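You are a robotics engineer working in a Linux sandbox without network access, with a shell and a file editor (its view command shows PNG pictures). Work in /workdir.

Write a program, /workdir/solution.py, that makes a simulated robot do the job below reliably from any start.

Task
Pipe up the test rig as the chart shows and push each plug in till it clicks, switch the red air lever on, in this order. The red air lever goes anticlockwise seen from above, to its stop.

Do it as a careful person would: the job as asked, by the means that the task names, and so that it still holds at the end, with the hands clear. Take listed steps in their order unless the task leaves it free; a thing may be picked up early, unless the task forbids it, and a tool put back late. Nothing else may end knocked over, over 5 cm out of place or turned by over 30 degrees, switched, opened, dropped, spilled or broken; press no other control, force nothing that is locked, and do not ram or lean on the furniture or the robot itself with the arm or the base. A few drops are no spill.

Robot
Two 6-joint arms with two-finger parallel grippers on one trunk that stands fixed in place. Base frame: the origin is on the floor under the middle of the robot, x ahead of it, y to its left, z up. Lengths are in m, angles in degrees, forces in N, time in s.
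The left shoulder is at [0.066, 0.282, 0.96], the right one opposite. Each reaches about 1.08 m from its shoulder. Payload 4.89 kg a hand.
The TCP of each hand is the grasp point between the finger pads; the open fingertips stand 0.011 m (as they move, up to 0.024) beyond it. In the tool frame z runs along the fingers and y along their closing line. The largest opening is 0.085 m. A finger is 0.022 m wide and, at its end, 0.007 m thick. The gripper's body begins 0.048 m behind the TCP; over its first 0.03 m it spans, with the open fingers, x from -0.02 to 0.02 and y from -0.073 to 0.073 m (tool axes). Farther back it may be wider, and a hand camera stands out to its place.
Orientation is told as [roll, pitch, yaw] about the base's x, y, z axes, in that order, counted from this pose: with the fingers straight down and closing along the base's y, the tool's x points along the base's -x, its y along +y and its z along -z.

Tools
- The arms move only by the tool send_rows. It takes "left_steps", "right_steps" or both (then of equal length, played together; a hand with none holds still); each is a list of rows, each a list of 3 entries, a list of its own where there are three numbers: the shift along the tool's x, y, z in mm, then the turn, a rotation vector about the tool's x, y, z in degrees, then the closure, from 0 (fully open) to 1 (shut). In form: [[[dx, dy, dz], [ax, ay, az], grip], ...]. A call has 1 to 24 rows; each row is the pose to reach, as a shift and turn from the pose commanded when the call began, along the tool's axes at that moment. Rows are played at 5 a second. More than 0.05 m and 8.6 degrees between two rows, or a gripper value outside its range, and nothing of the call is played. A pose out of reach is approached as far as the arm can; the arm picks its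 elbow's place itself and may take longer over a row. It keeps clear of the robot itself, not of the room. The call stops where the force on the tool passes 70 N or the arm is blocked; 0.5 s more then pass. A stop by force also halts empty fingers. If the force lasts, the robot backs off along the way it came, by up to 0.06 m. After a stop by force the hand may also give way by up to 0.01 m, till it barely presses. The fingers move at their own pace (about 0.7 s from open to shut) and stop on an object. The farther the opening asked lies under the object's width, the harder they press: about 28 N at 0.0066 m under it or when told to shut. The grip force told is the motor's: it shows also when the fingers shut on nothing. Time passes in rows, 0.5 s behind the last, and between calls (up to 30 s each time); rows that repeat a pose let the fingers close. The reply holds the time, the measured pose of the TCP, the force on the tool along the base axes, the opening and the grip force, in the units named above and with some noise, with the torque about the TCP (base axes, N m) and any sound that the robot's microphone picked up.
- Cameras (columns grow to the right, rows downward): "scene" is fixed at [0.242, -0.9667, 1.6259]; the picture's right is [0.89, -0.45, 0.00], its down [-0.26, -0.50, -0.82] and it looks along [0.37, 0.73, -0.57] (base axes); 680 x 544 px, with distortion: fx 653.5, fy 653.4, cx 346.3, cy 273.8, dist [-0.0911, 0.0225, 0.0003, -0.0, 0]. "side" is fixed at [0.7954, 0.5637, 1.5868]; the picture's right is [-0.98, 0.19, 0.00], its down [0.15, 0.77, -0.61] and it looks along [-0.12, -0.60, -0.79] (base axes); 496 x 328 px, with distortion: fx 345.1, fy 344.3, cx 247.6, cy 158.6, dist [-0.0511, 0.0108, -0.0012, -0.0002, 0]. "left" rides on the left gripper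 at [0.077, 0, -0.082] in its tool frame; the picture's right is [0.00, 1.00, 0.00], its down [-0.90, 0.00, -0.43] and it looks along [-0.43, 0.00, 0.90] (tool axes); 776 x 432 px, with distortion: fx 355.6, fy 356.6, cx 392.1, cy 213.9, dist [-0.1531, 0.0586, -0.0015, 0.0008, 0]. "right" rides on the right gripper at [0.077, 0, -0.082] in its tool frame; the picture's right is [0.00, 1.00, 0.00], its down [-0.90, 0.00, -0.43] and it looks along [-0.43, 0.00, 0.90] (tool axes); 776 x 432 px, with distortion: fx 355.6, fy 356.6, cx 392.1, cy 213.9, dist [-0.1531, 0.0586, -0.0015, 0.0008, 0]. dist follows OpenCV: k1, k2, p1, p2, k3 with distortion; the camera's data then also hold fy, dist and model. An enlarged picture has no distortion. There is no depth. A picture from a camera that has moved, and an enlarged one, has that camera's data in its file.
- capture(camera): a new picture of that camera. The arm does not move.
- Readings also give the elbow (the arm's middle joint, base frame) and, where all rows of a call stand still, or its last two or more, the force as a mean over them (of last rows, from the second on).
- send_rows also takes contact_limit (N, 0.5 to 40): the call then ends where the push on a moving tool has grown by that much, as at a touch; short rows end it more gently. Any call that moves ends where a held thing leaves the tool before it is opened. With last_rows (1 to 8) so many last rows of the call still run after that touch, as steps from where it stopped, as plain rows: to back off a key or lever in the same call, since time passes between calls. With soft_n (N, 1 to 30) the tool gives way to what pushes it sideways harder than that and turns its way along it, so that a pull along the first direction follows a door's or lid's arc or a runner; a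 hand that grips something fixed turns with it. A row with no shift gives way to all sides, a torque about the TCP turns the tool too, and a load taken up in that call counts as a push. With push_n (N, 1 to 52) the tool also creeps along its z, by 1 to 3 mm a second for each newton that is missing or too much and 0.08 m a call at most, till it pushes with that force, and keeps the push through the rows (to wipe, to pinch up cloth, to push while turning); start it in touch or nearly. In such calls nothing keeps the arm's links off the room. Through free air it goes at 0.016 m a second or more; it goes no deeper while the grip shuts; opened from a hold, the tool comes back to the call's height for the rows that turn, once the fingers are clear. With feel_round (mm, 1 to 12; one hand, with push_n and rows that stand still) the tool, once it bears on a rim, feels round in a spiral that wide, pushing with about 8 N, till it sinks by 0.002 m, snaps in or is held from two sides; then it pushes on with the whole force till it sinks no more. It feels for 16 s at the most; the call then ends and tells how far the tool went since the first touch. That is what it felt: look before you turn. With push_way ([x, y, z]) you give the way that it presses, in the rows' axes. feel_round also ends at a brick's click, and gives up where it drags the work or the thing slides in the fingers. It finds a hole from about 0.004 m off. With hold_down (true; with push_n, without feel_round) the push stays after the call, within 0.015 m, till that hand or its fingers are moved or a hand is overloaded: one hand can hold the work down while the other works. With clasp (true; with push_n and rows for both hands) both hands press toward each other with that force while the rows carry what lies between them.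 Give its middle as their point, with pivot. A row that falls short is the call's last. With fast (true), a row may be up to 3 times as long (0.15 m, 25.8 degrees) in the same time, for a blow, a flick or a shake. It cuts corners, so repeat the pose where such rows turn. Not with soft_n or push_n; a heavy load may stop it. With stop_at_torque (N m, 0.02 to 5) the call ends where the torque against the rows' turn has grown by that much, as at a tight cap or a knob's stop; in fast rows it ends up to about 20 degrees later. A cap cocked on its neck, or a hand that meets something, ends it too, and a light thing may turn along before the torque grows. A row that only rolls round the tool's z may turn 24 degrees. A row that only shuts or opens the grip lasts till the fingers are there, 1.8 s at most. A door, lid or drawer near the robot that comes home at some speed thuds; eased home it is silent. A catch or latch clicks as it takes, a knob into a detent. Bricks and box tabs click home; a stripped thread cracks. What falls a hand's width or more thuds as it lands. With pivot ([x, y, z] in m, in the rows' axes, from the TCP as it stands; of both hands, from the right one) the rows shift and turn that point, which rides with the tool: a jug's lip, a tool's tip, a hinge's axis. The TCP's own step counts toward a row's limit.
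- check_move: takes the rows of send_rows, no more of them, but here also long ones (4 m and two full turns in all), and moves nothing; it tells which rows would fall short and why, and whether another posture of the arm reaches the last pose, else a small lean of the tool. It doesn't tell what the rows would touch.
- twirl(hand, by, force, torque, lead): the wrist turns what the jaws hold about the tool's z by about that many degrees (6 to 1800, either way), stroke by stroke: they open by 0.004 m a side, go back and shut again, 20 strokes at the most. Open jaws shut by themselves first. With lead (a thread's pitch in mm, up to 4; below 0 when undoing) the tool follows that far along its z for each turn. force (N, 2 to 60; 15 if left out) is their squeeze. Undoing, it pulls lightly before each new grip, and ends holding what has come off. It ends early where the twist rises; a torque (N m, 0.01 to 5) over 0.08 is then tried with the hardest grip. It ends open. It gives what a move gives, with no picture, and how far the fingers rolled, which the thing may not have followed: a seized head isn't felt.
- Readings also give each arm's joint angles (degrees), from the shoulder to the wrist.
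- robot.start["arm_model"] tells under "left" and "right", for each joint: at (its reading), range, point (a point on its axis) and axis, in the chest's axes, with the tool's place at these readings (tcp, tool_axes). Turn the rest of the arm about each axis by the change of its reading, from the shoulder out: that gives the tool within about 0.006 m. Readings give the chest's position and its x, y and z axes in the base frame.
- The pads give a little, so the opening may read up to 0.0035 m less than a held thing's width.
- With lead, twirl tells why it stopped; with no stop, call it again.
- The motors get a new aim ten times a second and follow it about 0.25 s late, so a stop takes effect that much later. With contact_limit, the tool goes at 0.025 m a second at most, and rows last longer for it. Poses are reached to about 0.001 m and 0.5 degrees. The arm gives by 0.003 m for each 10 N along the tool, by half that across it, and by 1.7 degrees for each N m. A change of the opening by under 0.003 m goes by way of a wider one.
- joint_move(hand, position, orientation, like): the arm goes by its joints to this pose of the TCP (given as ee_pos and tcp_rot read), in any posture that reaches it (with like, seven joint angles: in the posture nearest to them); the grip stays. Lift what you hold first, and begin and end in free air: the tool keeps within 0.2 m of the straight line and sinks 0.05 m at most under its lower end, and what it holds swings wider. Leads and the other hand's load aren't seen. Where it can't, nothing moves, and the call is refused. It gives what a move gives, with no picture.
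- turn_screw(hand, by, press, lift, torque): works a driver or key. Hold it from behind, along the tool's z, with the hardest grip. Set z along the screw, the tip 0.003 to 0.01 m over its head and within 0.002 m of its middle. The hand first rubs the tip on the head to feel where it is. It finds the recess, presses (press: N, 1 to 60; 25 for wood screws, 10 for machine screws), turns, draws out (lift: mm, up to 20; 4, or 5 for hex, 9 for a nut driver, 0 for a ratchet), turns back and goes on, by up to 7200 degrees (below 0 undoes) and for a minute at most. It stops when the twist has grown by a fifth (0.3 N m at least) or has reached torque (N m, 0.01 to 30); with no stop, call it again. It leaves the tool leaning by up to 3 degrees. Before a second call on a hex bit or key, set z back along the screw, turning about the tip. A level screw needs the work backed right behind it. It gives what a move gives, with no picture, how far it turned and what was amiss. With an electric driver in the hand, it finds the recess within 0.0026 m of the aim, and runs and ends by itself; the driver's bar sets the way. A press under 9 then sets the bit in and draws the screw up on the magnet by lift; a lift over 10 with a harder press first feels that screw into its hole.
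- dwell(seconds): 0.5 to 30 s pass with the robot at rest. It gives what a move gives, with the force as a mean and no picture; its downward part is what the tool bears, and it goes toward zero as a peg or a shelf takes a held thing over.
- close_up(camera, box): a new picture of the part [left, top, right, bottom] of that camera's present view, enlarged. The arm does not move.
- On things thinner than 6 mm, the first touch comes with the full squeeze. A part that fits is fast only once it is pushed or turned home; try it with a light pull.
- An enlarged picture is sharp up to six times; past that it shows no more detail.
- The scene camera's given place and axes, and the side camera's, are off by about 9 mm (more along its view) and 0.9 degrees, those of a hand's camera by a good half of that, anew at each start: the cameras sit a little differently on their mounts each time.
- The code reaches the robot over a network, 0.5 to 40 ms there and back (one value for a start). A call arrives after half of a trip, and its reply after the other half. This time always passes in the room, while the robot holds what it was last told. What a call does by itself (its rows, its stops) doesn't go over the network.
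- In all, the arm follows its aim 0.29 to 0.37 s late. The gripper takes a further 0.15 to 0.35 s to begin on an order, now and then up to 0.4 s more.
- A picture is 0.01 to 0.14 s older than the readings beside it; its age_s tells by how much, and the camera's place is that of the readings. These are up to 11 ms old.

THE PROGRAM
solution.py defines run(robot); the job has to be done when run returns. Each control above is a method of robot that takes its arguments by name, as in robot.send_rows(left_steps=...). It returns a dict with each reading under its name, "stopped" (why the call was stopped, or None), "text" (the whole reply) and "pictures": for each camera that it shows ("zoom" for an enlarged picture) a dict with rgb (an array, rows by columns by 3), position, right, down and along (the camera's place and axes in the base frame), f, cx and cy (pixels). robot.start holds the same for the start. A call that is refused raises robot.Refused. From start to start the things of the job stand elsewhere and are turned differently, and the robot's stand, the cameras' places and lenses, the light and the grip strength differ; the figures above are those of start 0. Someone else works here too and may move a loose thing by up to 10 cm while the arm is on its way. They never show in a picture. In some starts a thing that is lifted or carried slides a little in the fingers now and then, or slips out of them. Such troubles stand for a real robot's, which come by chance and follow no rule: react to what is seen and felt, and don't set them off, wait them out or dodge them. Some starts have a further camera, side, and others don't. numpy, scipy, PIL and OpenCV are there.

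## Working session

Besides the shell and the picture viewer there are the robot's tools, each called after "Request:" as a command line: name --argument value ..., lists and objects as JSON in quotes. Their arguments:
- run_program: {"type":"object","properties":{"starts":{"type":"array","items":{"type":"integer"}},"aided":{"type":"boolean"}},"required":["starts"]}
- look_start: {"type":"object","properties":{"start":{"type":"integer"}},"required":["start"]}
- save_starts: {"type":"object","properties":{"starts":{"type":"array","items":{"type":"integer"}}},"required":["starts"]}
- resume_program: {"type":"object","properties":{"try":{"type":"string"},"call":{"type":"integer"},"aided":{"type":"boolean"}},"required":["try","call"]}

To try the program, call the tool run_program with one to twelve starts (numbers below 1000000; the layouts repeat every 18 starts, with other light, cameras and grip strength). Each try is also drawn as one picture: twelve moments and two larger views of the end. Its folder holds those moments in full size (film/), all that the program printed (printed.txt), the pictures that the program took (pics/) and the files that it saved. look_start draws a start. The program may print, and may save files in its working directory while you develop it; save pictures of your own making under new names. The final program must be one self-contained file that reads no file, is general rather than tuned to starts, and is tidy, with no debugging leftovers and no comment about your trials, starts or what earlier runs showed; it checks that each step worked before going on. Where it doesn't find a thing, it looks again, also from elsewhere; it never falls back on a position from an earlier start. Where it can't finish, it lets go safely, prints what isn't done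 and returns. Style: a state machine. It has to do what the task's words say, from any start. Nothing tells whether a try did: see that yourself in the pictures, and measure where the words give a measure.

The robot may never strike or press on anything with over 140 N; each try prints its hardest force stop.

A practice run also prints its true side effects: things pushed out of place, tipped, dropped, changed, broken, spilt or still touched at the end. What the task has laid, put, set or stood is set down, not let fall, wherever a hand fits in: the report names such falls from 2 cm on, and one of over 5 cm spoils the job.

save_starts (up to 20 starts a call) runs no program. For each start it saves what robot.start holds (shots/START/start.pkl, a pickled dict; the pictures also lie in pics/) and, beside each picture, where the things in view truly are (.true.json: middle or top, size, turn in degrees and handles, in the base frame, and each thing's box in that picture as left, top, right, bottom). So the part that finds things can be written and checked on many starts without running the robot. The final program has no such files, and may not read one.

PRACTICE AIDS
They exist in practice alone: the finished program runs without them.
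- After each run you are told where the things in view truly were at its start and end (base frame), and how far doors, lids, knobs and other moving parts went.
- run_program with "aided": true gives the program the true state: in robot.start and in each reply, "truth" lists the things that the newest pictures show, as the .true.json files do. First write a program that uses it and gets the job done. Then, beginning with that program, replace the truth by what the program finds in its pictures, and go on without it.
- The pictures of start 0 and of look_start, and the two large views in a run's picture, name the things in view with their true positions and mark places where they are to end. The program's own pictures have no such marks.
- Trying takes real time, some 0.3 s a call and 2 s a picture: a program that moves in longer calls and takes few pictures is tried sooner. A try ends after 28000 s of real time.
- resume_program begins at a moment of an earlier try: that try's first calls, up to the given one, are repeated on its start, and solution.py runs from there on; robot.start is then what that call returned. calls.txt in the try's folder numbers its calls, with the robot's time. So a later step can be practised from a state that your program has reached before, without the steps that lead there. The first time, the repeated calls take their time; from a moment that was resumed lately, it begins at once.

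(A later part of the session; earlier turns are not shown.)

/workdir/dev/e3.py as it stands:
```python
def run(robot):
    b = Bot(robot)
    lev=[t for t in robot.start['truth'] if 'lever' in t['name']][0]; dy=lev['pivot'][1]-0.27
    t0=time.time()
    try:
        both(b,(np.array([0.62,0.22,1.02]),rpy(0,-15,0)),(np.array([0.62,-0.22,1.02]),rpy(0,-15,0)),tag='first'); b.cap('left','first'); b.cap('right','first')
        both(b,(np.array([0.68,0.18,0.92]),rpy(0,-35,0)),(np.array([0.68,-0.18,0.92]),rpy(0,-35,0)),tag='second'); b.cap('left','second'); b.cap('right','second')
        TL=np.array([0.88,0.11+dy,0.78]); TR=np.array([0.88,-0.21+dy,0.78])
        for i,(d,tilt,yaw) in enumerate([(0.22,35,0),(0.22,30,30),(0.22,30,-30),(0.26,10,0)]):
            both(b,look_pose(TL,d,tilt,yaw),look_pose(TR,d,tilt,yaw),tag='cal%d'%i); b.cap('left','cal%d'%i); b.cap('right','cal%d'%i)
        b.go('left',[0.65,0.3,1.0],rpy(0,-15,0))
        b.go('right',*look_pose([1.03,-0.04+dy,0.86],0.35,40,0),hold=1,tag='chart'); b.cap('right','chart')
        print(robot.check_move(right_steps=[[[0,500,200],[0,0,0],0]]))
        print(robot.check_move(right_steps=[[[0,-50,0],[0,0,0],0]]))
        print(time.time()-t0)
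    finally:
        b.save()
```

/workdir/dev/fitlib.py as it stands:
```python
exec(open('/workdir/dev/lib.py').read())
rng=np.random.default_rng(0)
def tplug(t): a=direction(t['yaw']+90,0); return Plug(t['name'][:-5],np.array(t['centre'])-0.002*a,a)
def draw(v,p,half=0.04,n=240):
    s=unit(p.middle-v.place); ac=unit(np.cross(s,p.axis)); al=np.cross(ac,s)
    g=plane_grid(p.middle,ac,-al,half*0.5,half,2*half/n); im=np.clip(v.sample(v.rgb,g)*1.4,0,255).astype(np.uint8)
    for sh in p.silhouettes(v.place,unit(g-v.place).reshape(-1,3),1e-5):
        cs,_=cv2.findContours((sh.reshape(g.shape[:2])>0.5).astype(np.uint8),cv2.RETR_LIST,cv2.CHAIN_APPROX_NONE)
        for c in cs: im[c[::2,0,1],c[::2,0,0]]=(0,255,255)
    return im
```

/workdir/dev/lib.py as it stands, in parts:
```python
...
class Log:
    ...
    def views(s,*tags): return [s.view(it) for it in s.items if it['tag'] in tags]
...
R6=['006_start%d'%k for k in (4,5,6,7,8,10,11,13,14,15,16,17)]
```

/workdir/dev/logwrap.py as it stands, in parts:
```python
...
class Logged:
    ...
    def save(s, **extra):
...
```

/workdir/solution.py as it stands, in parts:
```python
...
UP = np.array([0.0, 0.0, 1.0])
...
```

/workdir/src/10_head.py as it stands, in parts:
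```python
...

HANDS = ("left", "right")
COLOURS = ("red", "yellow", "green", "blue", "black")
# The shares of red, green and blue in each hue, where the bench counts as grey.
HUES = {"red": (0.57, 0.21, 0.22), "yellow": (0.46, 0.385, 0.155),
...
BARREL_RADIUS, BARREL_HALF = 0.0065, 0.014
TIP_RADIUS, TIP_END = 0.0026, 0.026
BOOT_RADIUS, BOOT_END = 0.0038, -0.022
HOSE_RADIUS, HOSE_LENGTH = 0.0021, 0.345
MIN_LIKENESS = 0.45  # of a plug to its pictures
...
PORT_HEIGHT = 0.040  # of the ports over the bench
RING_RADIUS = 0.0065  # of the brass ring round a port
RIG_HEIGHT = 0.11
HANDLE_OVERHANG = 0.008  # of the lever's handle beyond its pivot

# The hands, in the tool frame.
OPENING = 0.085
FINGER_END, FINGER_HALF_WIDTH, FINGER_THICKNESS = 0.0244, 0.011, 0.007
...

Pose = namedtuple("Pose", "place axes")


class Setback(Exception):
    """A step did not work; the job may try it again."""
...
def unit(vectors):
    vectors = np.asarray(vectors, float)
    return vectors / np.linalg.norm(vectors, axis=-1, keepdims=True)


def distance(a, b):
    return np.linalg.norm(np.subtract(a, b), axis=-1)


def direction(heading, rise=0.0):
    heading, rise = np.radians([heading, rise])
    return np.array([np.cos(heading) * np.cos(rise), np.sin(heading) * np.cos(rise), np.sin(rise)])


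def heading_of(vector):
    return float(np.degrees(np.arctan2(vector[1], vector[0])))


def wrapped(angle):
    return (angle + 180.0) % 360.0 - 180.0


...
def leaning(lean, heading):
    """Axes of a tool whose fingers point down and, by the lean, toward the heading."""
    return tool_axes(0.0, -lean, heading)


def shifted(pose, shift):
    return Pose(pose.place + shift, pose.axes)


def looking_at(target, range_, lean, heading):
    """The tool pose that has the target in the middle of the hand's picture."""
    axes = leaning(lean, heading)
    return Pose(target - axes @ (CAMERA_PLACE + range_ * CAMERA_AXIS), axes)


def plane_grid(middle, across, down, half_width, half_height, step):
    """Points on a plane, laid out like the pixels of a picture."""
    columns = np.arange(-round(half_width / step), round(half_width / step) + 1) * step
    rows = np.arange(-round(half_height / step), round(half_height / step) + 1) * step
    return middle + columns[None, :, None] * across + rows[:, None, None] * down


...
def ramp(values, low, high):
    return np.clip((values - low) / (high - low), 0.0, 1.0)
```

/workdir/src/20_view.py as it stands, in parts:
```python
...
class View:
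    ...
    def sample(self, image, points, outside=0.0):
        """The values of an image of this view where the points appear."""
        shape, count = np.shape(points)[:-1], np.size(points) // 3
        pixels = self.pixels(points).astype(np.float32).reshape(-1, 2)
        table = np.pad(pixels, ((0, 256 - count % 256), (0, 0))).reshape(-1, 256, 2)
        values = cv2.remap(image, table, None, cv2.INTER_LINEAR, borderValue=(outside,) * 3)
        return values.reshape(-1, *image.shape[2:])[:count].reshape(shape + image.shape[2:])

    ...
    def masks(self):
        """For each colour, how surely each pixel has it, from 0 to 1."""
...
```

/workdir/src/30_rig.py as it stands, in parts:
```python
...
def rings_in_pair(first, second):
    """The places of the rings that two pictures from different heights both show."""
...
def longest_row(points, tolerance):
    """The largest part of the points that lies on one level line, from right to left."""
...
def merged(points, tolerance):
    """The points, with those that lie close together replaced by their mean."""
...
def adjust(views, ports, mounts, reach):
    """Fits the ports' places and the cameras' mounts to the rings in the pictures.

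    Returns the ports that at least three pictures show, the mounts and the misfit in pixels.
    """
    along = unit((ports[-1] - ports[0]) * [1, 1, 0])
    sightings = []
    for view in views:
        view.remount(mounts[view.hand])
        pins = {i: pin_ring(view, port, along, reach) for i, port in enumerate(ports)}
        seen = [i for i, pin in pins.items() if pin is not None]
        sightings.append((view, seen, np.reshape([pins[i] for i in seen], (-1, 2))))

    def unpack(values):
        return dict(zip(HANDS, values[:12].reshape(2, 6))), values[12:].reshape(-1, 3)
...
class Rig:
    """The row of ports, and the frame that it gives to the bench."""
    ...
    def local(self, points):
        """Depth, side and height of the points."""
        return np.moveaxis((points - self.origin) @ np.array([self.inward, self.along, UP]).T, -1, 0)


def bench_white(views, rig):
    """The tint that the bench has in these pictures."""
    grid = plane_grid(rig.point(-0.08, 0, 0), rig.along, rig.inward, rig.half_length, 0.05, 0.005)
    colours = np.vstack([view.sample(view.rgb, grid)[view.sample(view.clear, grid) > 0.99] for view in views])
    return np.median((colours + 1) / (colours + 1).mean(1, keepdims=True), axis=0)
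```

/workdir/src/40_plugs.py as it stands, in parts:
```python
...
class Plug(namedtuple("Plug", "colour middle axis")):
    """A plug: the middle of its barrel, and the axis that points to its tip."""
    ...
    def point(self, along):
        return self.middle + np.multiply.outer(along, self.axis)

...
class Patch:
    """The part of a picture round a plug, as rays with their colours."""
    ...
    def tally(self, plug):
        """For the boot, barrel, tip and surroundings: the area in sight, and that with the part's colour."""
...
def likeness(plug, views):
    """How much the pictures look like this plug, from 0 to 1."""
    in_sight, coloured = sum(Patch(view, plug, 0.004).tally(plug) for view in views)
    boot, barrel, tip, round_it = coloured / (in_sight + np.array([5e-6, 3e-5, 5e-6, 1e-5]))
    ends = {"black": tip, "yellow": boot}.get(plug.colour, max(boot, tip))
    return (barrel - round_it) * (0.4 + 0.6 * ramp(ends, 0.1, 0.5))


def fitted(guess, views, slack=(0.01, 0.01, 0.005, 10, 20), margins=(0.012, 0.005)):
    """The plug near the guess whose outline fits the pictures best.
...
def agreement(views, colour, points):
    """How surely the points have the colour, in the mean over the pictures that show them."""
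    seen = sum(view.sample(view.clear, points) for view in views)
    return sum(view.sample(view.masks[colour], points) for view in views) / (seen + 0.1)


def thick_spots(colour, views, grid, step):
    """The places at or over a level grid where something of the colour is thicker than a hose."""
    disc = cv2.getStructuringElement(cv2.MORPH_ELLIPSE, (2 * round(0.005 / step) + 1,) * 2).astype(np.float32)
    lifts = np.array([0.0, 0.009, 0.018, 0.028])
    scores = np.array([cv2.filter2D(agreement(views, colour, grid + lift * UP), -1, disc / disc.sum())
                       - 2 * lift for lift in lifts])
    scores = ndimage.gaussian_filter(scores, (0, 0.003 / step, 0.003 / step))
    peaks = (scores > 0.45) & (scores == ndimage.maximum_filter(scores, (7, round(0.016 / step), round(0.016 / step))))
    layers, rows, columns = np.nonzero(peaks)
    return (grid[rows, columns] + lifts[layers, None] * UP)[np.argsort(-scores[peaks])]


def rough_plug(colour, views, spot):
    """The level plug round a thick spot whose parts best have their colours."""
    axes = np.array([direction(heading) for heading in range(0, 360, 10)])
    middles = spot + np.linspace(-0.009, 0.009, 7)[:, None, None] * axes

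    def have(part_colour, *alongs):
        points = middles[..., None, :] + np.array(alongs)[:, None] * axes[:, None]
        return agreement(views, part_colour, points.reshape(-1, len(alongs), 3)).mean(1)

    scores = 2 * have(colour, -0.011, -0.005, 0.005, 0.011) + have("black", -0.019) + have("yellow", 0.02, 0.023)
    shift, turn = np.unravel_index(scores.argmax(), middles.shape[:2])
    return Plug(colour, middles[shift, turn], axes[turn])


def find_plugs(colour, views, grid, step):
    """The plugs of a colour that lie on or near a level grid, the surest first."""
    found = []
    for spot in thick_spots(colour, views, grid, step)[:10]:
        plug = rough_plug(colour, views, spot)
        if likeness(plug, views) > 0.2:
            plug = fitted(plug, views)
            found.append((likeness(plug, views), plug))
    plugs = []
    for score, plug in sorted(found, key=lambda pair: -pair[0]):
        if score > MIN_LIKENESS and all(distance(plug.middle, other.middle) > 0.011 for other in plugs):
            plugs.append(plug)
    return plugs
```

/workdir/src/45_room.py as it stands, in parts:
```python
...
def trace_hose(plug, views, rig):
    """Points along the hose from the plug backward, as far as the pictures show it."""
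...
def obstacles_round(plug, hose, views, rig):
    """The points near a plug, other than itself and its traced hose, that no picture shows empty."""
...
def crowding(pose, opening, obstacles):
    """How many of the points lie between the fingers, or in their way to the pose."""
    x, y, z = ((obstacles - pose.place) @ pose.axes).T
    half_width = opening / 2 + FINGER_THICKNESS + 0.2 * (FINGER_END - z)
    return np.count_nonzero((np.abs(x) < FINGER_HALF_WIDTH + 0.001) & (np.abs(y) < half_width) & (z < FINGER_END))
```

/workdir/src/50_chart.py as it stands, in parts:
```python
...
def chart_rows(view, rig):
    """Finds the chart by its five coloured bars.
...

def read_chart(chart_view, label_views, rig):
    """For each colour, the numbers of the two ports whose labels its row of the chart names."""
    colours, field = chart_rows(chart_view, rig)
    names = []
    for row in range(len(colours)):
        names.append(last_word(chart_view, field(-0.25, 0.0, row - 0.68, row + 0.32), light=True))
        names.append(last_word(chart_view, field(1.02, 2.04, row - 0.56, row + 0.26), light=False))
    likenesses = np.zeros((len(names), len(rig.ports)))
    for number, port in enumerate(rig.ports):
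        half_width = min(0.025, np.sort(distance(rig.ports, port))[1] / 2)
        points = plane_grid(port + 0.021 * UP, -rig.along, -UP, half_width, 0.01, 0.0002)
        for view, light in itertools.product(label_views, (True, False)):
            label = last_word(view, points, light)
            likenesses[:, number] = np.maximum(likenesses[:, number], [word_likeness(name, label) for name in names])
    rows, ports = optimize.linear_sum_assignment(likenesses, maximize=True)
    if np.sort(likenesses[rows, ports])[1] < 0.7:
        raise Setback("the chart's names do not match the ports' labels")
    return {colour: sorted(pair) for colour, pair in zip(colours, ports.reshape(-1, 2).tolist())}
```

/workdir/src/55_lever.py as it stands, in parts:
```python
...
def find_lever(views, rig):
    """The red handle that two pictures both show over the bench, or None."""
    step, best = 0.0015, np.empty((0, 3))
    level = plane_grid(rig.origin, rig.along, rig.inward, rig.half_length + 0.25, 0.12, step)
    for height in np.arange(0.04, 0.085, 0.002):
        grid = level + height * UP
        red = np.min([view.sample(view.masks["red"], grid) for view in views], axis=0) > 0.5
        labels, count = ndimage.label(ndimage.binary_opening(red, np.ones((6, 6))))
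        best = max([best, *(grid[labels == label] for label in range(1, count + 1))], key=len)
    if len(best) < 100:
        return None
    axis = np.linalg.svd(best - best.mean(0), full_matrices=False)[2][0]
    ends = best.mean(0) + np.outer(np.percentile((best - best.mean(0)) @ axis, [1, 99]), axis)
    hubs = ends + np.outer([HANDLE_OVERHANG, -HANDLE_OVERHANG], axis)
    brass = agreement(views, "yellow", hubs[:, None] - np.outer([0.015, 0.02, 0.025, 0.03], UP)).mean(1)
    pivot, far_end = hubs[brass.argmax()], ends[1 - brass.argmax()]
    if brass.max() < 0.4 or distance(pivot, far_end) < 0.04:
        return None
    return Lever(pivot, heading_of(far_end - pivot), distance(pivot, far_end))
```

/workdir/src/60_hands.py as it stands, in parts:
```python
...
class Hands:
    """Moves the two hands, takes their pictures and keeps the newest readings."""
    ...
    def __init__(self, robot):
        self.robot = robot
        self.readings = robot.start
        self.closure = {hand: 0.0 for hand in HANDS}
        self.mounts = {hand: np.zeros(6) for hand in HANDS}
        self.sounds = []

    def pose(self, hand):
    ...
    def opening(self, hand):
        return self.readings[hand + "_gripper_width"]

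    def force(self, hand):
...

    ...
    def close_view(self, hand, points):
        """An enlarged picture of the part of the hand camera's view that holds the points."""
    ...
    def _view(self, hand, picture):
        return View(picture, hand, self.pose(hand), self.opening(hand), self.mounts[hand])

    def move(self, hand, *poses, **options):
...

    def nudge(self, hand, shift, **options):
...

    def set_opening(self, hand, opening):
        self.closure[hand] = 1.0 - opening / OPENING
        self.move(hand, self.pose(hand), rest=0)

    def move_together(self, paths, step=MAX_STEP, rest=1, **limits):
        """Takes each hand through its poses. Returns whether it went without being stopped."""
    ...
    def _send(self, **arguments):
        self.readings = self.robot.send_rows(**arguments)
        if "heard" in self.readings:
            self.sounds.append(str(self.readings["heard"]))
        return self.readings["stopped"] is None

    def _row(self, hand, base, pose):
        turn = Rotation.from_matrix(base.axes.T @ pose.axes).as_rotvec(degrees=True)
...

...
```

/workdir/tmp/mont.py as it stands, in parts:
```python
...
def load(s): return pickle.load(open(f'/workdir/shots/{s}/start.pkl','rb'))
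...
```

View /workdir/tmp/s.png

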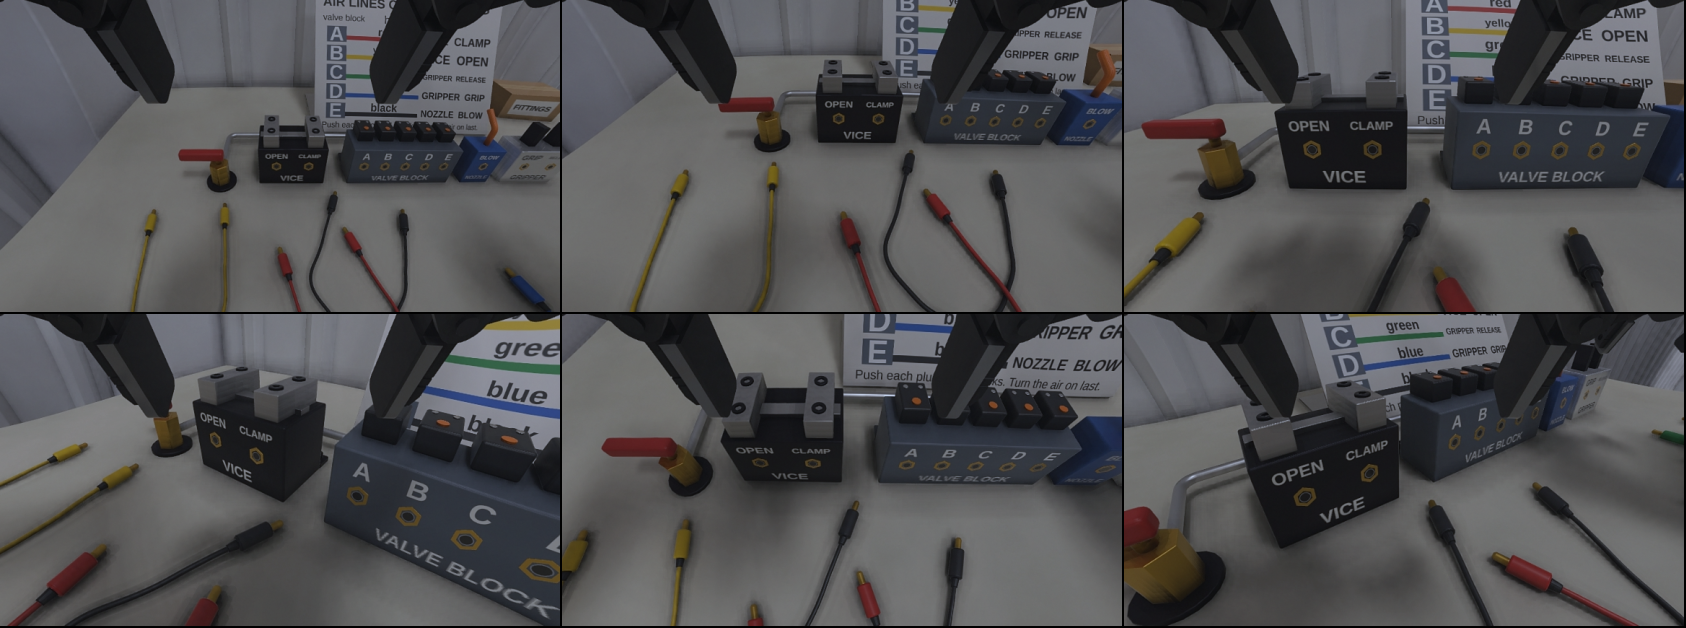

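```bash
cd /workdir && cat > tmp/a.py <<'E'
exec(open('/workdir/dev/fitlib.py').read())
L=Log('006_start7'); rig=L.rig
print({t['name']:(t.get('centre') or t.get('top'),t.get('size')) for it in L.items[:20] for t in it['truth'] if 'plug' not in t['name']})
HUES['orange']=(0.58,0.28,0.14)
vs=L.views('first','cal','chart','over')[:24]
P=np.stack(np.meshgrid(np.arange(-0.05,0.1,0.003),np.arange(-0.16,-0.08,0.003),np.arange(0.06,0.22,0.003),indexing='ij'),-1).reshape(-1,3)
W=rig.origin+P@np.array([rig.inward,rig.along,UP])
a=agreement(vs,'orange',W); seen=sum(v.sample(v.clear,W) for v in vs); Q=P[(a>0.7)&(seen>5)]
for h in np.unique(Q[:,2])[::3]: q=Q[Q[:,2]==h]; print(round(h,3),q[:,0].min().round(3),q[:,0].max().round(3))
for run in R6:
    for tag,kw,rep in Log(run).log:
        if rep.get('stopped') and kw.get('contact_limit')!=24: print(run,tag,rep['stopped'],rep.get('heard'))
E
python tmp/a.py; grep -rh -i "reach" runs/00[2-4]*/printed.txt | sort | uniq -c | sort -rn | head -5 | cut -c1-400; grep -n -i -B1 -A14 'lever' dev/e3.py dev/e4.py | head -60 | cut -c1-260
```

```text
{'yellow hose': ([0.654, 0.247, 0.743], None), 'red hose': ([0.681, 0.079, 0.743], None), 'black hose': ([0.644, -0.073, 0.744], None), 'blue hose': ([0.696, -0.15, 0.743], None), 'green hose': ([0.574, -0.306, 0.74], None), 'red air lever': ([0.88, 0.296, 0.798], None)}
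0.075 0.019 0.025
0.084 0.016 0.025
0.093 0.016 0.025
0.102 0.016 0.034
0.111 0.019 0.049
0.12 0.028 0.052
0.195 -0.05 -0.05
006_start4 carry:send_rows stopped in row 15 (left hand): the held thing left the tool; the commanded pose is now the measured one None
006_start4 carry:send_rows stopped in row 12 (left hand): the held thing left the tool; the commanded pose is now the measured one None
006_start6 carry:send_rows stopped in row 9 (right hand): the held thing left the tool; the commanded pose is now the measured one None
006_start13 down:send_rows stopped in row 4 (left hand): the force on the tool changed by as much as was asked; the commanded pose now lies on the row's line, as far along as the tool got None
006_start15 carry:send_rows stopped in row 10 (left hand): the held thing left the tool; the commanded pose is now the measured one None
006_start17 carry:send_rows stopped in row 14 (left hand): the held thing left the tool; the commanded pose is now the measured one None
      1 {'stopped': None, 'text': 'right hand would fall short: row 1 (row 1: joint 3 at its end (1 is at the shoulder); short by 0.331 m and 0.0 degrees; no clear posture reaches the last pose from here)', 'right hand would fall short': 'row 1 (row 1: joint 3 at its end (1 is at the shoulder); short by 0.331 m and 0.0 degrees; no clear posture reaches the last pose from here)', 'truth': [{'name':
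      1 {'stopped': None, 'text': 'right hand would fall short: row 1 (row 1: joint 3 at its end (1 is at the shoulder); short by 0.331 m and 0.0 degrees; no clear posture reaches the last pose from here)', 'right hand would fall short': 'row 1 (row 1: joint 3 at its end (1 is at the shoulder); short by 0.331 m and 0.0 degrees; no clear posture reaches the last pose from here)', 'truth': [{'name':
      1 {'stopped': None, 'text': 'right hand would fall short: row 1 (row 1: joint 3 at its end (1 is at the shoulder); short by 0.288 m and 0.0 degrees; no clear posture reaches the last pose from here)', 'right hand would fall short': 'row 1 (row 1: joint 3 at its end (1 is at the shoulder); short by 0.288 m and 0.0 degrees; no clear posture reaches the last pose from here)', 'truth': [{'name':
      1 {'stopped': None, 'text': 'right hand would fall short: row 1 (row 1: joint 3 at its end (1 is at the shoulder); short by 0.287 m and 0.0 degrees; no clear posture reaches the last pose from here)', 'right hand would fall short': 'row 1 (row 1: joint 3 at its end (1 is at the shoulder); short by 0.287 m and 0.0 degrees; no clear posture reaches the last pose from here)', 'truth': [{'name':
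      1 {'stopped': None, 'text': 'right hand would fall short: row 1 (row 1: joint 3 at its end (1 is at the shoulder); short by 0.245 m and 0.0 degrees; no clear posture reaches the last pose from here)', 'right hand would fall short': 'row 1 (row 1: joint 3 at its end (1 is at the shoulder); short by 0.245 m and 0.0 degrees; no clear posture reaches the last pose from here)', 'truth': [{'name':
dev/e3.py-2-    b = Bot(robot)
dev/e3.py:3:    lev=[t for t in robot.start['truth'] if 'lever' in t['name']][0]; dy=lev['pivot'][1]-0.27
dev/e3.py-4-    t0=time.time()
dev/e3.py-5-    try:
dev/e3.py-6-        both(b,(np.array([0.62,0.22,1.02]),rpy(0,-15,0)),(np.array([0.62,-0.22,1.02]),rpy(0,-15,0)),tag='first'); b.cap('left','first'); b.cap('right','first')
dev/e3.py-7-        both(b,(np.array([0.68,0.18,0.92]),rpy(0,-35,0)),(np.array([0.68,-0.18,0.92]),rpy(0,-35,0)),tag='second'); b.cap('left','second'); b.cap('right','second')
dev/e3.py-8-        TL=np.array([0.88,0.11+dy,0.78]); TR=np.array([0.88,-0.21+dy,0.78])
dev/e3.py-9-        for i,(d,tilt,yaw) in enumerate([(0.22,35,0),(0.22,30,30),(0.22,30,-30),(0.26,10,0)]):
dev/e3.py-10-            both(b,look_pose(TL,d,tilt,yaw),look_pose(TR,d,tilt,yaw),tag='cal%d'%i); b.cap('left','cal%d'%i); b.cap('right','cal%d'%i)
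dev/e3.py-11-        b.go('left',[0.65,0.3,1.0],rpy(0,-15,0))
dev/e3.py-12-        b.go('right',*look_pose([1.03,-0.04+dy,0.86],0.35,40,0),hold=1,tag='chart'); b.cap('right','chart')
dev/e3.py-13-        print(robot.check_move(right_steps=[[[0,500,200],[0,0,0],0]]))
dev/e3.py-14-        print(robot.check_move(right_steps=[[[0,-50,0],[0,0,0],0]]))
dev/e3.py-15-        print(time.time()-t0)
dev/e3.py-16-    finally:
dev/e3.py-17-        b.save()
--
dev/e4.py-17-    b = Bot(robot)
dev/e4.py:18:    lev=[t for t in robot.start['truth'] if 'lever' in t['name']][0]; dy=lev['pivot'][1]-0.27
dev/e4.py-19-    port={k:np.array([0.875,v+dy,0.78]) for k,v in PY.items()}
dev/e4.py-20-    home={'left':(np.array([0.70,0.20+dy,1.0]),rpy(0,-5,0)),'right':(np.array([0.70,-0.22+dy,1.0]),rpy(0,-5,0))}
dev/e4.py-21-    away={'left':(np.array([0.62,0.42,1.0]),rpy(0,-5,0)),'right':(np.array([0.62,-0.46,1.0]),rpy(0,-5,0))}
dev/e4.py-22-    t0=time.time(); done=[]
dev/e4.py-23-    try:
dev/e4.py-24-        for col in ['black','blue','red','yellow','green']:
dev/e4.py-25-          for attempt in range(4):
dev/e4.py-26-            todo=[p for p in CH[col] if p not in done]
dev/e4.py-27-            if not todo: break
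dev/e4.py-28-            both(b,home['left'],home['right'],tag='over')
dev/e4.py-29-            ps=[]
dev/e4.py-30-            for c in ('left','right'):
dev/e4.py-31-                b.cap(c,'over')
dev/e4.py-32-                for t in plugs(b,col):
--
dev/e4.py-76-        at=lambda a,z=0:(pv+0.042*np.array([-np.sin(np.radians(a)),np.cos(np.radians(a)),0])+[0,0,z],rpy(0,0,a-90))
dev/e4.py:77:        path(b,h,[at(0,0.06)],grip=0.55,tag='lever'); b.cap(h,'lever')
dev/e4.py:78:        path(b,h,[at(0)],step=0.015,tag='lever')
dev/e4.py-79-        path(b,h,[b.pose(h)],grip=1,hold=0,tag='close')
dev/e4.py-80-        for a in (30,60,85,90,93,96): rep=path(b,h,[at(x) for x in np.linspace(b.last['left_tcp_rot'][2]+90,a,6)[1:]],tag='turn%d'%a,stop_at_torque=1.0); print(rep['left_ft_torque'])
dev/e4.py-81-        path(b,h,[b.pose(h)],grip=0.55,hold=0,tag='open')
dev/e4.py:82:        path(b,h,[at(90,0.1)]); b.cap(h,'leverend')
dev/e4.py-83-        print('.'*1500); print(time.time()-t0,done)
dev/e4.py-84-    finally:
dev/e4.py-85-        b.save()
```

```bash
cd /workdir && grep -h -A1 '^turn\|^close \|^lever' runs/005_start0/printed.txt | cut -c1-220 | tail -24; python - <<'E'
import pickle
d=pickle.load(open('/workdir/runs/005_start0/log.pkl','rb'))
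log=d if isinstance(d,list) else d['log']
for t,r in log[-14:]:
    print(t,r.get('left_ee_pos'),r.get('left_tcp_rot'),r.get('left_contact_force'),r.get('left_ft_torque'),r.get('left_gripper_width'),r.get('heard'),[x['now'] for x in r.get('truth') or [] if 'lever' in x['name']])
E
```

```text
close t 175.1 pos [0.8079, 0.1903, 0.7695] err [0. 0. 0.] [-0.2, -19.8, 23.1] F [0.5, -0.6, 0.1] w 0.0131 28.0 stop None [] {}
  inhand [ 11.2   0.5 -23.5] 25.0 90
--
close t 197.7 pos [0.7627, -0.3218, 0.7685] err [0.1 0.  0. ] [0.2, -19.8, 7.9] F [-0.3, -0.7, 0.2] w 0.0127 28.1 stop None [] {}
  inhand [  9.5   0.4 -21.5] 8.0 90
--
close t 223.0 pos [0.7453, -0.2922, 0.7691] err [ 0.  -0.1  0. ] [-0.5, -20.1, -59.7] F [0.3, 0.1, -0.1] w 0.013 27.7 stop None [] {}
  inhand [  9.9  -0.2 -23.1] -60.0 90
--
lever t 242.3 pos [0.8809, 0.3108, 0.8748] err [ 0.9 -1.2  0.8] [0.1, 0.0, -90.2] F [-0.4, 0.1, 0.3] w 0.039 0.1 stop None [] {}
lever t 244.3 pos [0.8804, 0.3132, 0.8134] err [ 0.4  1.2 -0.6] [0.1, 0.1, -90.2] F [0.7, 0.0, 0.1] w 0.039 0.0 stop None [] {}
close t 245.7 pos [0.8799, 0.3132, 0.8135] err [-0.5  0.   0.1] [0.0, 0.1, -90.1] F [-1.7, 0.3, 0.3] w 0.0158 28.1 stop None [] {}
turn30 t 247.6 pos [0.8586, 0.3076, 0.8136] err [-0.4  1.2 -0.4] [-0.2, 0.2, -60.2] F [-2.6, 6.3, 0.0] w 0.0158 27.5 stop None [] {}
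[0.05, -0.24, -0.08]
turn60 t 249.4 pos [0.8425, 0.2913, 0.8133] err [-1.1  0.3 -0.7] [0.1, 0.1, -29.7] F [-5.9, 5.2, 0.2] w 0.0158 27.9 stop None [] {}
[0.13, 0.19, -0.02]
turn85 t 251.2 pos [0.8372, 0.2735, 0.8135] err [-1.  -0.2 -0.5] [0.1, 0.3, -4.9] F [-11.5, 5.6, -2.8] w 0.0158 27.7 stop None [] {}
[0.11, -0.12, 0.14]
turn90 t 253.1 pos [0.8369, 0.2701, 0.8134] err [-1.1  0.1 -0.6] [-0.2, 0.4, -0.1] F [-13.1, 4.8, -2.7] w 0.0158 27.2 stop None [] {}
[0.13, 0.64, 0.03]
turn93 t 255.3 pos [0.8371, 0.27, 0.8133] err [-1.   2.2 -0.7] [0.0, 0.3, 1.7] F [-17.7, 11.0, -2.8] w 0.0164 27.3 stop None [] {}
[0.18, 0.41, -0.66]
turn96 t 257.1 pos [0.8379, 0.2697, 0.8135] err [-0.3  4.1 -0.5] [0.5, 0.0, 6.3] F [-18.5, 21.0, -3.9] w 0.0183 27.9 stop None [] {}
[0.25, 0.44, -0.71]
over None None None None None None [0.0]
lever [0.8809, 0.3108, 0.8748] [0.1, 0.0, -90.2] [-0.4, 0.1, 0.3] [0.01, 0.01, -0.01] 0.039 None [0.0]
lever None None None None None None [0.0]
lever [0.8804, 0.3132, 0.8134] [0.1, 0.1, -90.2] [0.7, 0.0, 0.1] [-0.03, 0.0, -0.01] 0.039 None [0.0]
close [0.8799, 0.3132, 0.8135] [0.0, 0.1, -90.1] [-1.7, 0.3, 0.3] [0.03, -0.11, 0.04] 0.0158 None [-0.0]
turn30 [0.8586, 0.3076, 0.8136] [-0.2, 0.2, -60.2] [-2.6, 6.3, 0.0] [0.05, -0.24, -0.08] 0.0158 None [29.6]
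turn60 [0.8425, 0.2913, 0.8133] [0.1, 0.1, -29.7] [-5.9, 5.2, 0.2] [0.13, 0.19, -0.02] 0.0158 None [60.2]
turn85 [0.8372, 0.2735, 0.8135] [0.1, 0.3, -4.9] [-11.5, 5.6, -2.8] [0.11, -0.12, 0.14] 0.0158 None [85.1]
turn90 [0.8369, 0.2701, 0.8134] [-0.2, 0.4, -0.1] [-13.1, 4.8, -2.7] [0.13, 0.64, 0.03] 0.0158 None [90.0]
turn93 [0.8371, 0.27, 0.8133] [0.0, 0.3, 1.7] [-17.7, 11.0, -2.8] [0.18, 0.41, -0.66] 0.0164 None [90.0]
turn96 [0.8379, 0.2697, 0.8135] [0.5, 0.0, 6.3] [-18.5, 21.0, -3.9] [0.25, 0.44, -0.71] 0.0183 None [90.0]
open [0.8379, 0.27, 0.8137] [-0.5, -1.3, 7.2] [-1.5, -0.8, 0.4] [0.03, 0.03, -0.04] 0.0384 None [90.0]
 [0.8444, 0.2621, 0.9184] [-0.2, 0.3, 0.1] [0.4, -0.3, -0.2] [-0.02, 0.03, -0.01] 0.0384 None [90.0]
leverend None None None None None None [90.0]
```

```bash
cd /workdir && python - <<'E'
s=open('src/10_head.py').read()
s=s.replace('RIG_HEIGHT = 0.11\n','RIG_HEIGHT = 0.125\nBLOCK_MARGIN = 0.032  # how far a block reaches beyond its outer ports\n')
s=s.replace('HANDLE_OVERHANG = 0.008  # of the lever\'s handle beyond its pivot','HANDLE_OVERHANG = 0.008  # of the lever\'s handle beyond its pivot\nLEVER_FOOT_RADIUS = 0.022')
s=s.replace('''
Pose = namedtuple''','''GIVE = 0.0003  # of an arm, for each newton that it pushes a plug with

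# How a plug is taken and carried.
LEAN = 20.0  # of the fingers toward the plug's tip, which keeps the wrist off the rig
AHEAD, BELOW = 0.010, 0.0212  # the middle of a level plug, from the TCP
PLUG_OPENING, HOSE_OPENING = 0.021, 0.014
CARRY_LIFT = 0.014  # over the ports
SAFE_HEIGHT = 0.17  # of a TCP that travels over the bench

Pose = namedtuple''')
s=s.replace('''def shifted(pose, shift):
    return Pose(pose.place + shift, pose.axes)
''','''def shifted(pose, shift):
    return Pose(pose.place + shift, pose.axes)


def withdrawn(pose, length):
    return shifted(pose, -length * pose.axes[:, 2])


def spin(angle):
    """The matrix of an anticlockwise turn, seen from above."""
    return Rotation.from_rotvec(angle * UP, degrees=True).as_matrix()
''')
open('src/10_head.py','w').write(s)

s=open('src/40_plugs.py').read()
a=s.index('def thick_spots'); b=s.index('def rough_plug')
s=s[:a]+'''def thick_spots(colour, views, grid):
    """The places at or over a level grid where something of the colour is thicker than a hose."""
    step = distance(grid[0, 0], grid[0, 1])
    disc = cv2.getStructuringElement(cv2.MORPH_ELLIPSE, (2 * round(0.0045 / step) + 1,) * 2).astype(np.float32)
    lifts = np.array([0.0, 0.009, 0.018, 0.028])
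    scores = np.array([cv2.filter2D(agreement(views, colour, grid + lift * UP), -1, disc / disc.sum())
                       - 2 * lift for lift in lifts])
    scores = ndimage.gaussian_filter(scores, (0, 0.003 / step, 0.003 / step))
    apart = round(0.016 / step)
    peaks = (scores > 0.45) & (scores == ndimage.maximum_filter(scores, (7, apart, apart)))
    layers, rows, columns = np.nonzero(peaks)
    return (grid[rows, columns] + lifts[layers, None] * UP)[np.argsort(-scores[peaks])]


'''+s[b:]
a=s.index('def find_plugs')
s=s[:a]+'''def find_plugs(colour, views, grid, has_room):
    """The plugs of a colour on or over a level grid, where there is room for one; the surest first."""
    found = []
    for spot in list(filter(has_room, thick_spots(colour, views, grid)))[:8]:
        plug = rough_plug(colour, views, spot)
        if likeness(plug, views) > 0.15:
            plug = fitted(plug, views)
            found.append((likeness(plug, views), plug))
    plugs = []
    for score, plug in sorted(found, key=lambda pair: -pair[0]):
        is_new = all(distance(plug.middle, other.middle) > 0.011 for other in plugs)
        if score > MIN_LIKENESS and is_new and has_room(plug.middle):
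            plugs.append(plug)
    return plugs


'''
open('src/40_plugs.py','w').write(s)

s=open('src/55_lever.py').read()
s=s.replace('''        red = np.min([view.sample(view.masks["red"], grid) for view in views], axis=0) > 0.5
''','''        seen = sum(view.sample(view.clear, grid) for view in views)
        red = (seen > 1.9) & (sum(view.sample(view.masks["red"], grid) for view in views) > seen - 0.6)
''').replace("that two pictures both show over the bench","that the pictures agree on")
open('src/55_lever.py','w').write(s)

s=open('src/60_hands.py').read()
s=s.replace('''        self.sounds = []
''','''        self.whites = {hand: np.ones(3) for hand in HANDS}
        self.sounds = Counter()
''').replace("self.mounts[hand])\n","self.mounts[hand], self.whites[hand])\n")
s=s.replace('''    def set_opening(self, hand, opening):
        self.closure[hand] = 1.0 - opening / OPENING
        self.move(hand, self.pose(hand), rest=0)
''','''    def plan_opening(self, hand, opening):
        """Lets the fingers go to this opening during the hand's next move."""
        self.closure[hand] = 1.0 - opening / OPENING

    def set_opening(self, hand, opening):
        self.plan_opening(hand, opening)
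        self.move(hand, self.pose(hand), rest=0)

    def feel_round(self, hand, way, force):
        """Presses the way given while the tool feels round for a hole."""
        pose = self.pose(hand)
        self._send(**{hand + "_steps": [self._row(hand, pose, pose)] * 2}, push_n=force,
                   push_way=(way @ pose.axes).tolist(), feel_round=4)

    def reaches(self, hand, *poses):
        rows = [self._row(hand, self.pose(hand), pose) for pose in poses]
        try:
            return "fall short" not in self.robot.check_move(**{hand + "_steps": rows})["text"]
        except self.robot.Refused:
            return False
''')
s=s.replace('''        self.readings = self.robot.send_rows(**arguments)
        if "heard" in self.readings:
            self.sounds.append(str(self.readings["heard"]))
''','''        try:
            self.readings = self.robot.send_rows(**arguments)
        except self.robot.Refused as refusal:
            raise Setback(f"a move was refused: {refusal}") from refusal
        self.sounds.update(sound for sound in ("snap", "pop") if sound in str(self.readings.get("heard")))
''')
open('src/60_hands.py','w').write(s.rstrip('\n')+'\n\n\n')
E
cat > src/58_plan.py <<'E'
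# ---------------------------------------------------------------- planning

class Bench:
    """What stands on the bench: the rig, its lever and the plugs that sit in its ports."""

    def __init__(self, rig, lever):
        self.rig, self.lever = rig, lever
        self.seated = {}  # the colour of the plug in each filled port
        sides = np.arange(-rig.half_length - BLOCK_MARGIN, rig.half_length + BLOCK_MARGIN + 0.004, 0.005)
        blocks = [rig.point(*place) for place in
                  itertools.product((0.0, 0.02, 0.04, 0.07), sides, np.linspace(0, RIG_HEIGHT, 20))]
        rim = np.array([direction(heading) for heading in range(0, 360, 20)])
        foot = np.array([*lever.pivot[:2], rig.bench])
        body = [foot + 0.014 * rim + height * UP for height in np.linspace(0, lever.pivot[2] - rig.bench, 8)]
        handle = [lever.pivot + along * direction(lever.heading) + 0.009 * rim
                  for along in np.linspace(0, lever.length - HANDLE_OVERHANG, 8)]
        self.fixtures = np.vstack([blocks, foot + LEVER_FOOT_RADIUS * rim, *body, *handle])

    def seat(self, port, colour):
        """A plug as it sits in a port."""
        return Plug(colour, self.rig.ports[port] - BARREL_HALF * self.rig.inward, self.rig.inward)

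    def grid(self, middle, half_width, half_depth, step):
        """A level grid at the height of a lying plug's axis."""
        middle = np.array([*middle[:2], self.rig.bench + BARREL_RADIUS])
        return plane_grid(middle, self.rig.along, self.rig.inward, half_width, half_depth, step)

    def has_room(self, place):
        """Whether the middle of a loose plug can be there."""
        depth, side, height = self.rig.local(place)
        in_block = depth > -0.004 and np.abs(self.rig.local(self.rig.ports)[1] - side).min() < BLOCK_MARGIN
        in_lever = distance(place[:2], self.lever.pivot[:2]) < LEVER_FOOT_RADIUS - 0.003
        in_port = any(distance(place, self.seat(*pair).middle) < 0.018 for pair in self.seated.items())
        return -0.003 < height < 0.05 and not (in_block or in_lever or in_port)

    def hand_fits(self, pose, opening):
        """Whether a hand can come down to this pose without meeting anything rigid."""
        plugs = [self.seat(*pair).point(np.linspace(BOOT_END, BARREL_HALF, 6)) + side * self.rig.along
                 for pair in self.seated.items() for side in (-BARREL_RADIUS, 0, BARREL_RADIUS)]
        x, y, z = ((np.vstack([self.fixtures, *plugs]) - pose.place) @ pose.axes).T
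        half_x = np.interp(z, [-0.085, -0.07, -0.02, -0.012], [0.042, 0.024, 0.024, 0.015])
        half_y = np.interp(z, [-0.06, -0.016, 0.016, FINGER_END], [0.075, *(opening / 2 + np.array([0.026, 0.016, 0.011]))])
        in_gripper = (np.abs(x) < half_x) & (np.abs(y) < half_y) & (z < FINGER_END)
        in_camera = (np.abs(x - 0.06) < 0.05) & (np.abs(y) < 0.035) & (z < -0.05)
        return not np.any(in_gripper | in_camera)

    def over_bench(self, pose, gap):
        """The pose, raised if need be till the fingertips have that gap to the bench."""
        lowest = pose.place[2] + FINGER_END * pose.axes[2, 2] - FINGER_HALF_WIDTH * abs(pose.axes[2, 0])
        return shifted(pose, max(0.0, self.rig.bench + gap - lowest) * UP)

    def grasp_pose(self, plug, ahead=AHEAD):
        """The pose in which a hand holds the plug ready for its port."""
        rise = np.clip(plug.rise, -12, 12) * (abs(plug.rise) > 3)
        middle = plug.point(-ahead) + BELOW * direction(plug.heading, rise + 90)
        return self.over_bench(Pose(middle, leaning(LEAN + rise, plug.heading)), 0.001)

    def pinch_pose(self, place, heading):
        """The upright pose in which a hand holds something that runs along the heading."""
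        heading = self.rig.heading + (heading - self.rig.heading + 90) % 180 - 90
        return self.over_bench(Pose(place + (FINGER_END - 0.005) * UP, leaning(0, heading)), 0.0)

    def can_grasp(self, plug, pose):
        return abs(wrapped(plug.heading - self.rig.heading)) < 105 and self.hand_fits(pose, PLUG_OPENING)

    def plan_grasp(self, plug, obstacles, tolerance):
        """The pose to take the plug in, or None if it lies badly."""
        poses = [self.grasp_pose(plug, AHEAD + shift) for shift in (0.0, -0.002, 0.003)]
        for pose in poses if abs(plug.rise) < 20 else ():
            if self.can_grasp(plug, pose) and crowding(pose, PLUG_OPENING, obstacles) <= tolerance:
                return pose
        return None

    def plan_pinch(self, plug, hose, obstacles, skip):
        """The pose and opening to take hold of a badly lying plug, or of its hose, to shift it."""
        options = [(self.pinch_pose(plug.middle, plug.heading), PLUG_OPENING)]
        options += [(self.pinch_pose(hose[i], heading_of(hose[i - 2] - hose[i + 2])), HOSE_OPENING)
                    for i in range(3, len(hose) - 2)]
        costs = [crowding(pose, opening + 0.004, obstacles) + 300 * distance(pose.place, plug.middle)
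                 if self.hand_fits(pose, opening) else np.inf for pose, opening in options]
        order = [i for i in np.argsort(costs) if np.isfinite(costs[i])]
        if not order:
            raise Setback("no hand fits in by the plug or its hose")
        return options[order[min(skip, len(order) - 1)]]

    def plan_shift(self, plug, pinch, obstacles, port):
        """The poses through which a hand draws the plug back along its hose to a free place."""
        backward = unit((pinch.place - plug.point(0.01)) * [1, 1, 0])
        off_heading = wrapped(self.rig.heading - plug.heading)
        turns = {0.0, float(np.clip(off_heading, -45, 45)), float(np.clip(off_heading, -90, 90))}
        plans = []
        for turn, back, aside in itertools.product(turns, np.arange(0, 0.11, 0.015), np.linspace(-0.06, 0.06, 9)):
            drawn = shifted(pinch, back * backward)
            end = Pose(drawn.place + aside * np.cross(UP, backward), spin(turn) @ pinch.axes)
            middle = end.place + spin(turn) @ (plug.middle - pinch.place)
            laid = Plug(plug.colour, np.array([*middle[:2], self.rig.bench + BARREL_RADIUS]), direction(plug.heading + turn))
            grasp = self.grasp_pose(laid)
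            depth = self.rig.local(middle)[0]
            cost = (crowding(grasp, PLUG_OPENING + 0.016, obstacles) / 4 + 100 * (back + 2 * abs(aside))
                    + 30 * (back < 0.03) + 300 * max(0.0, depth + 0.07) + 1000 * max(0.0, -0.24 - depth)
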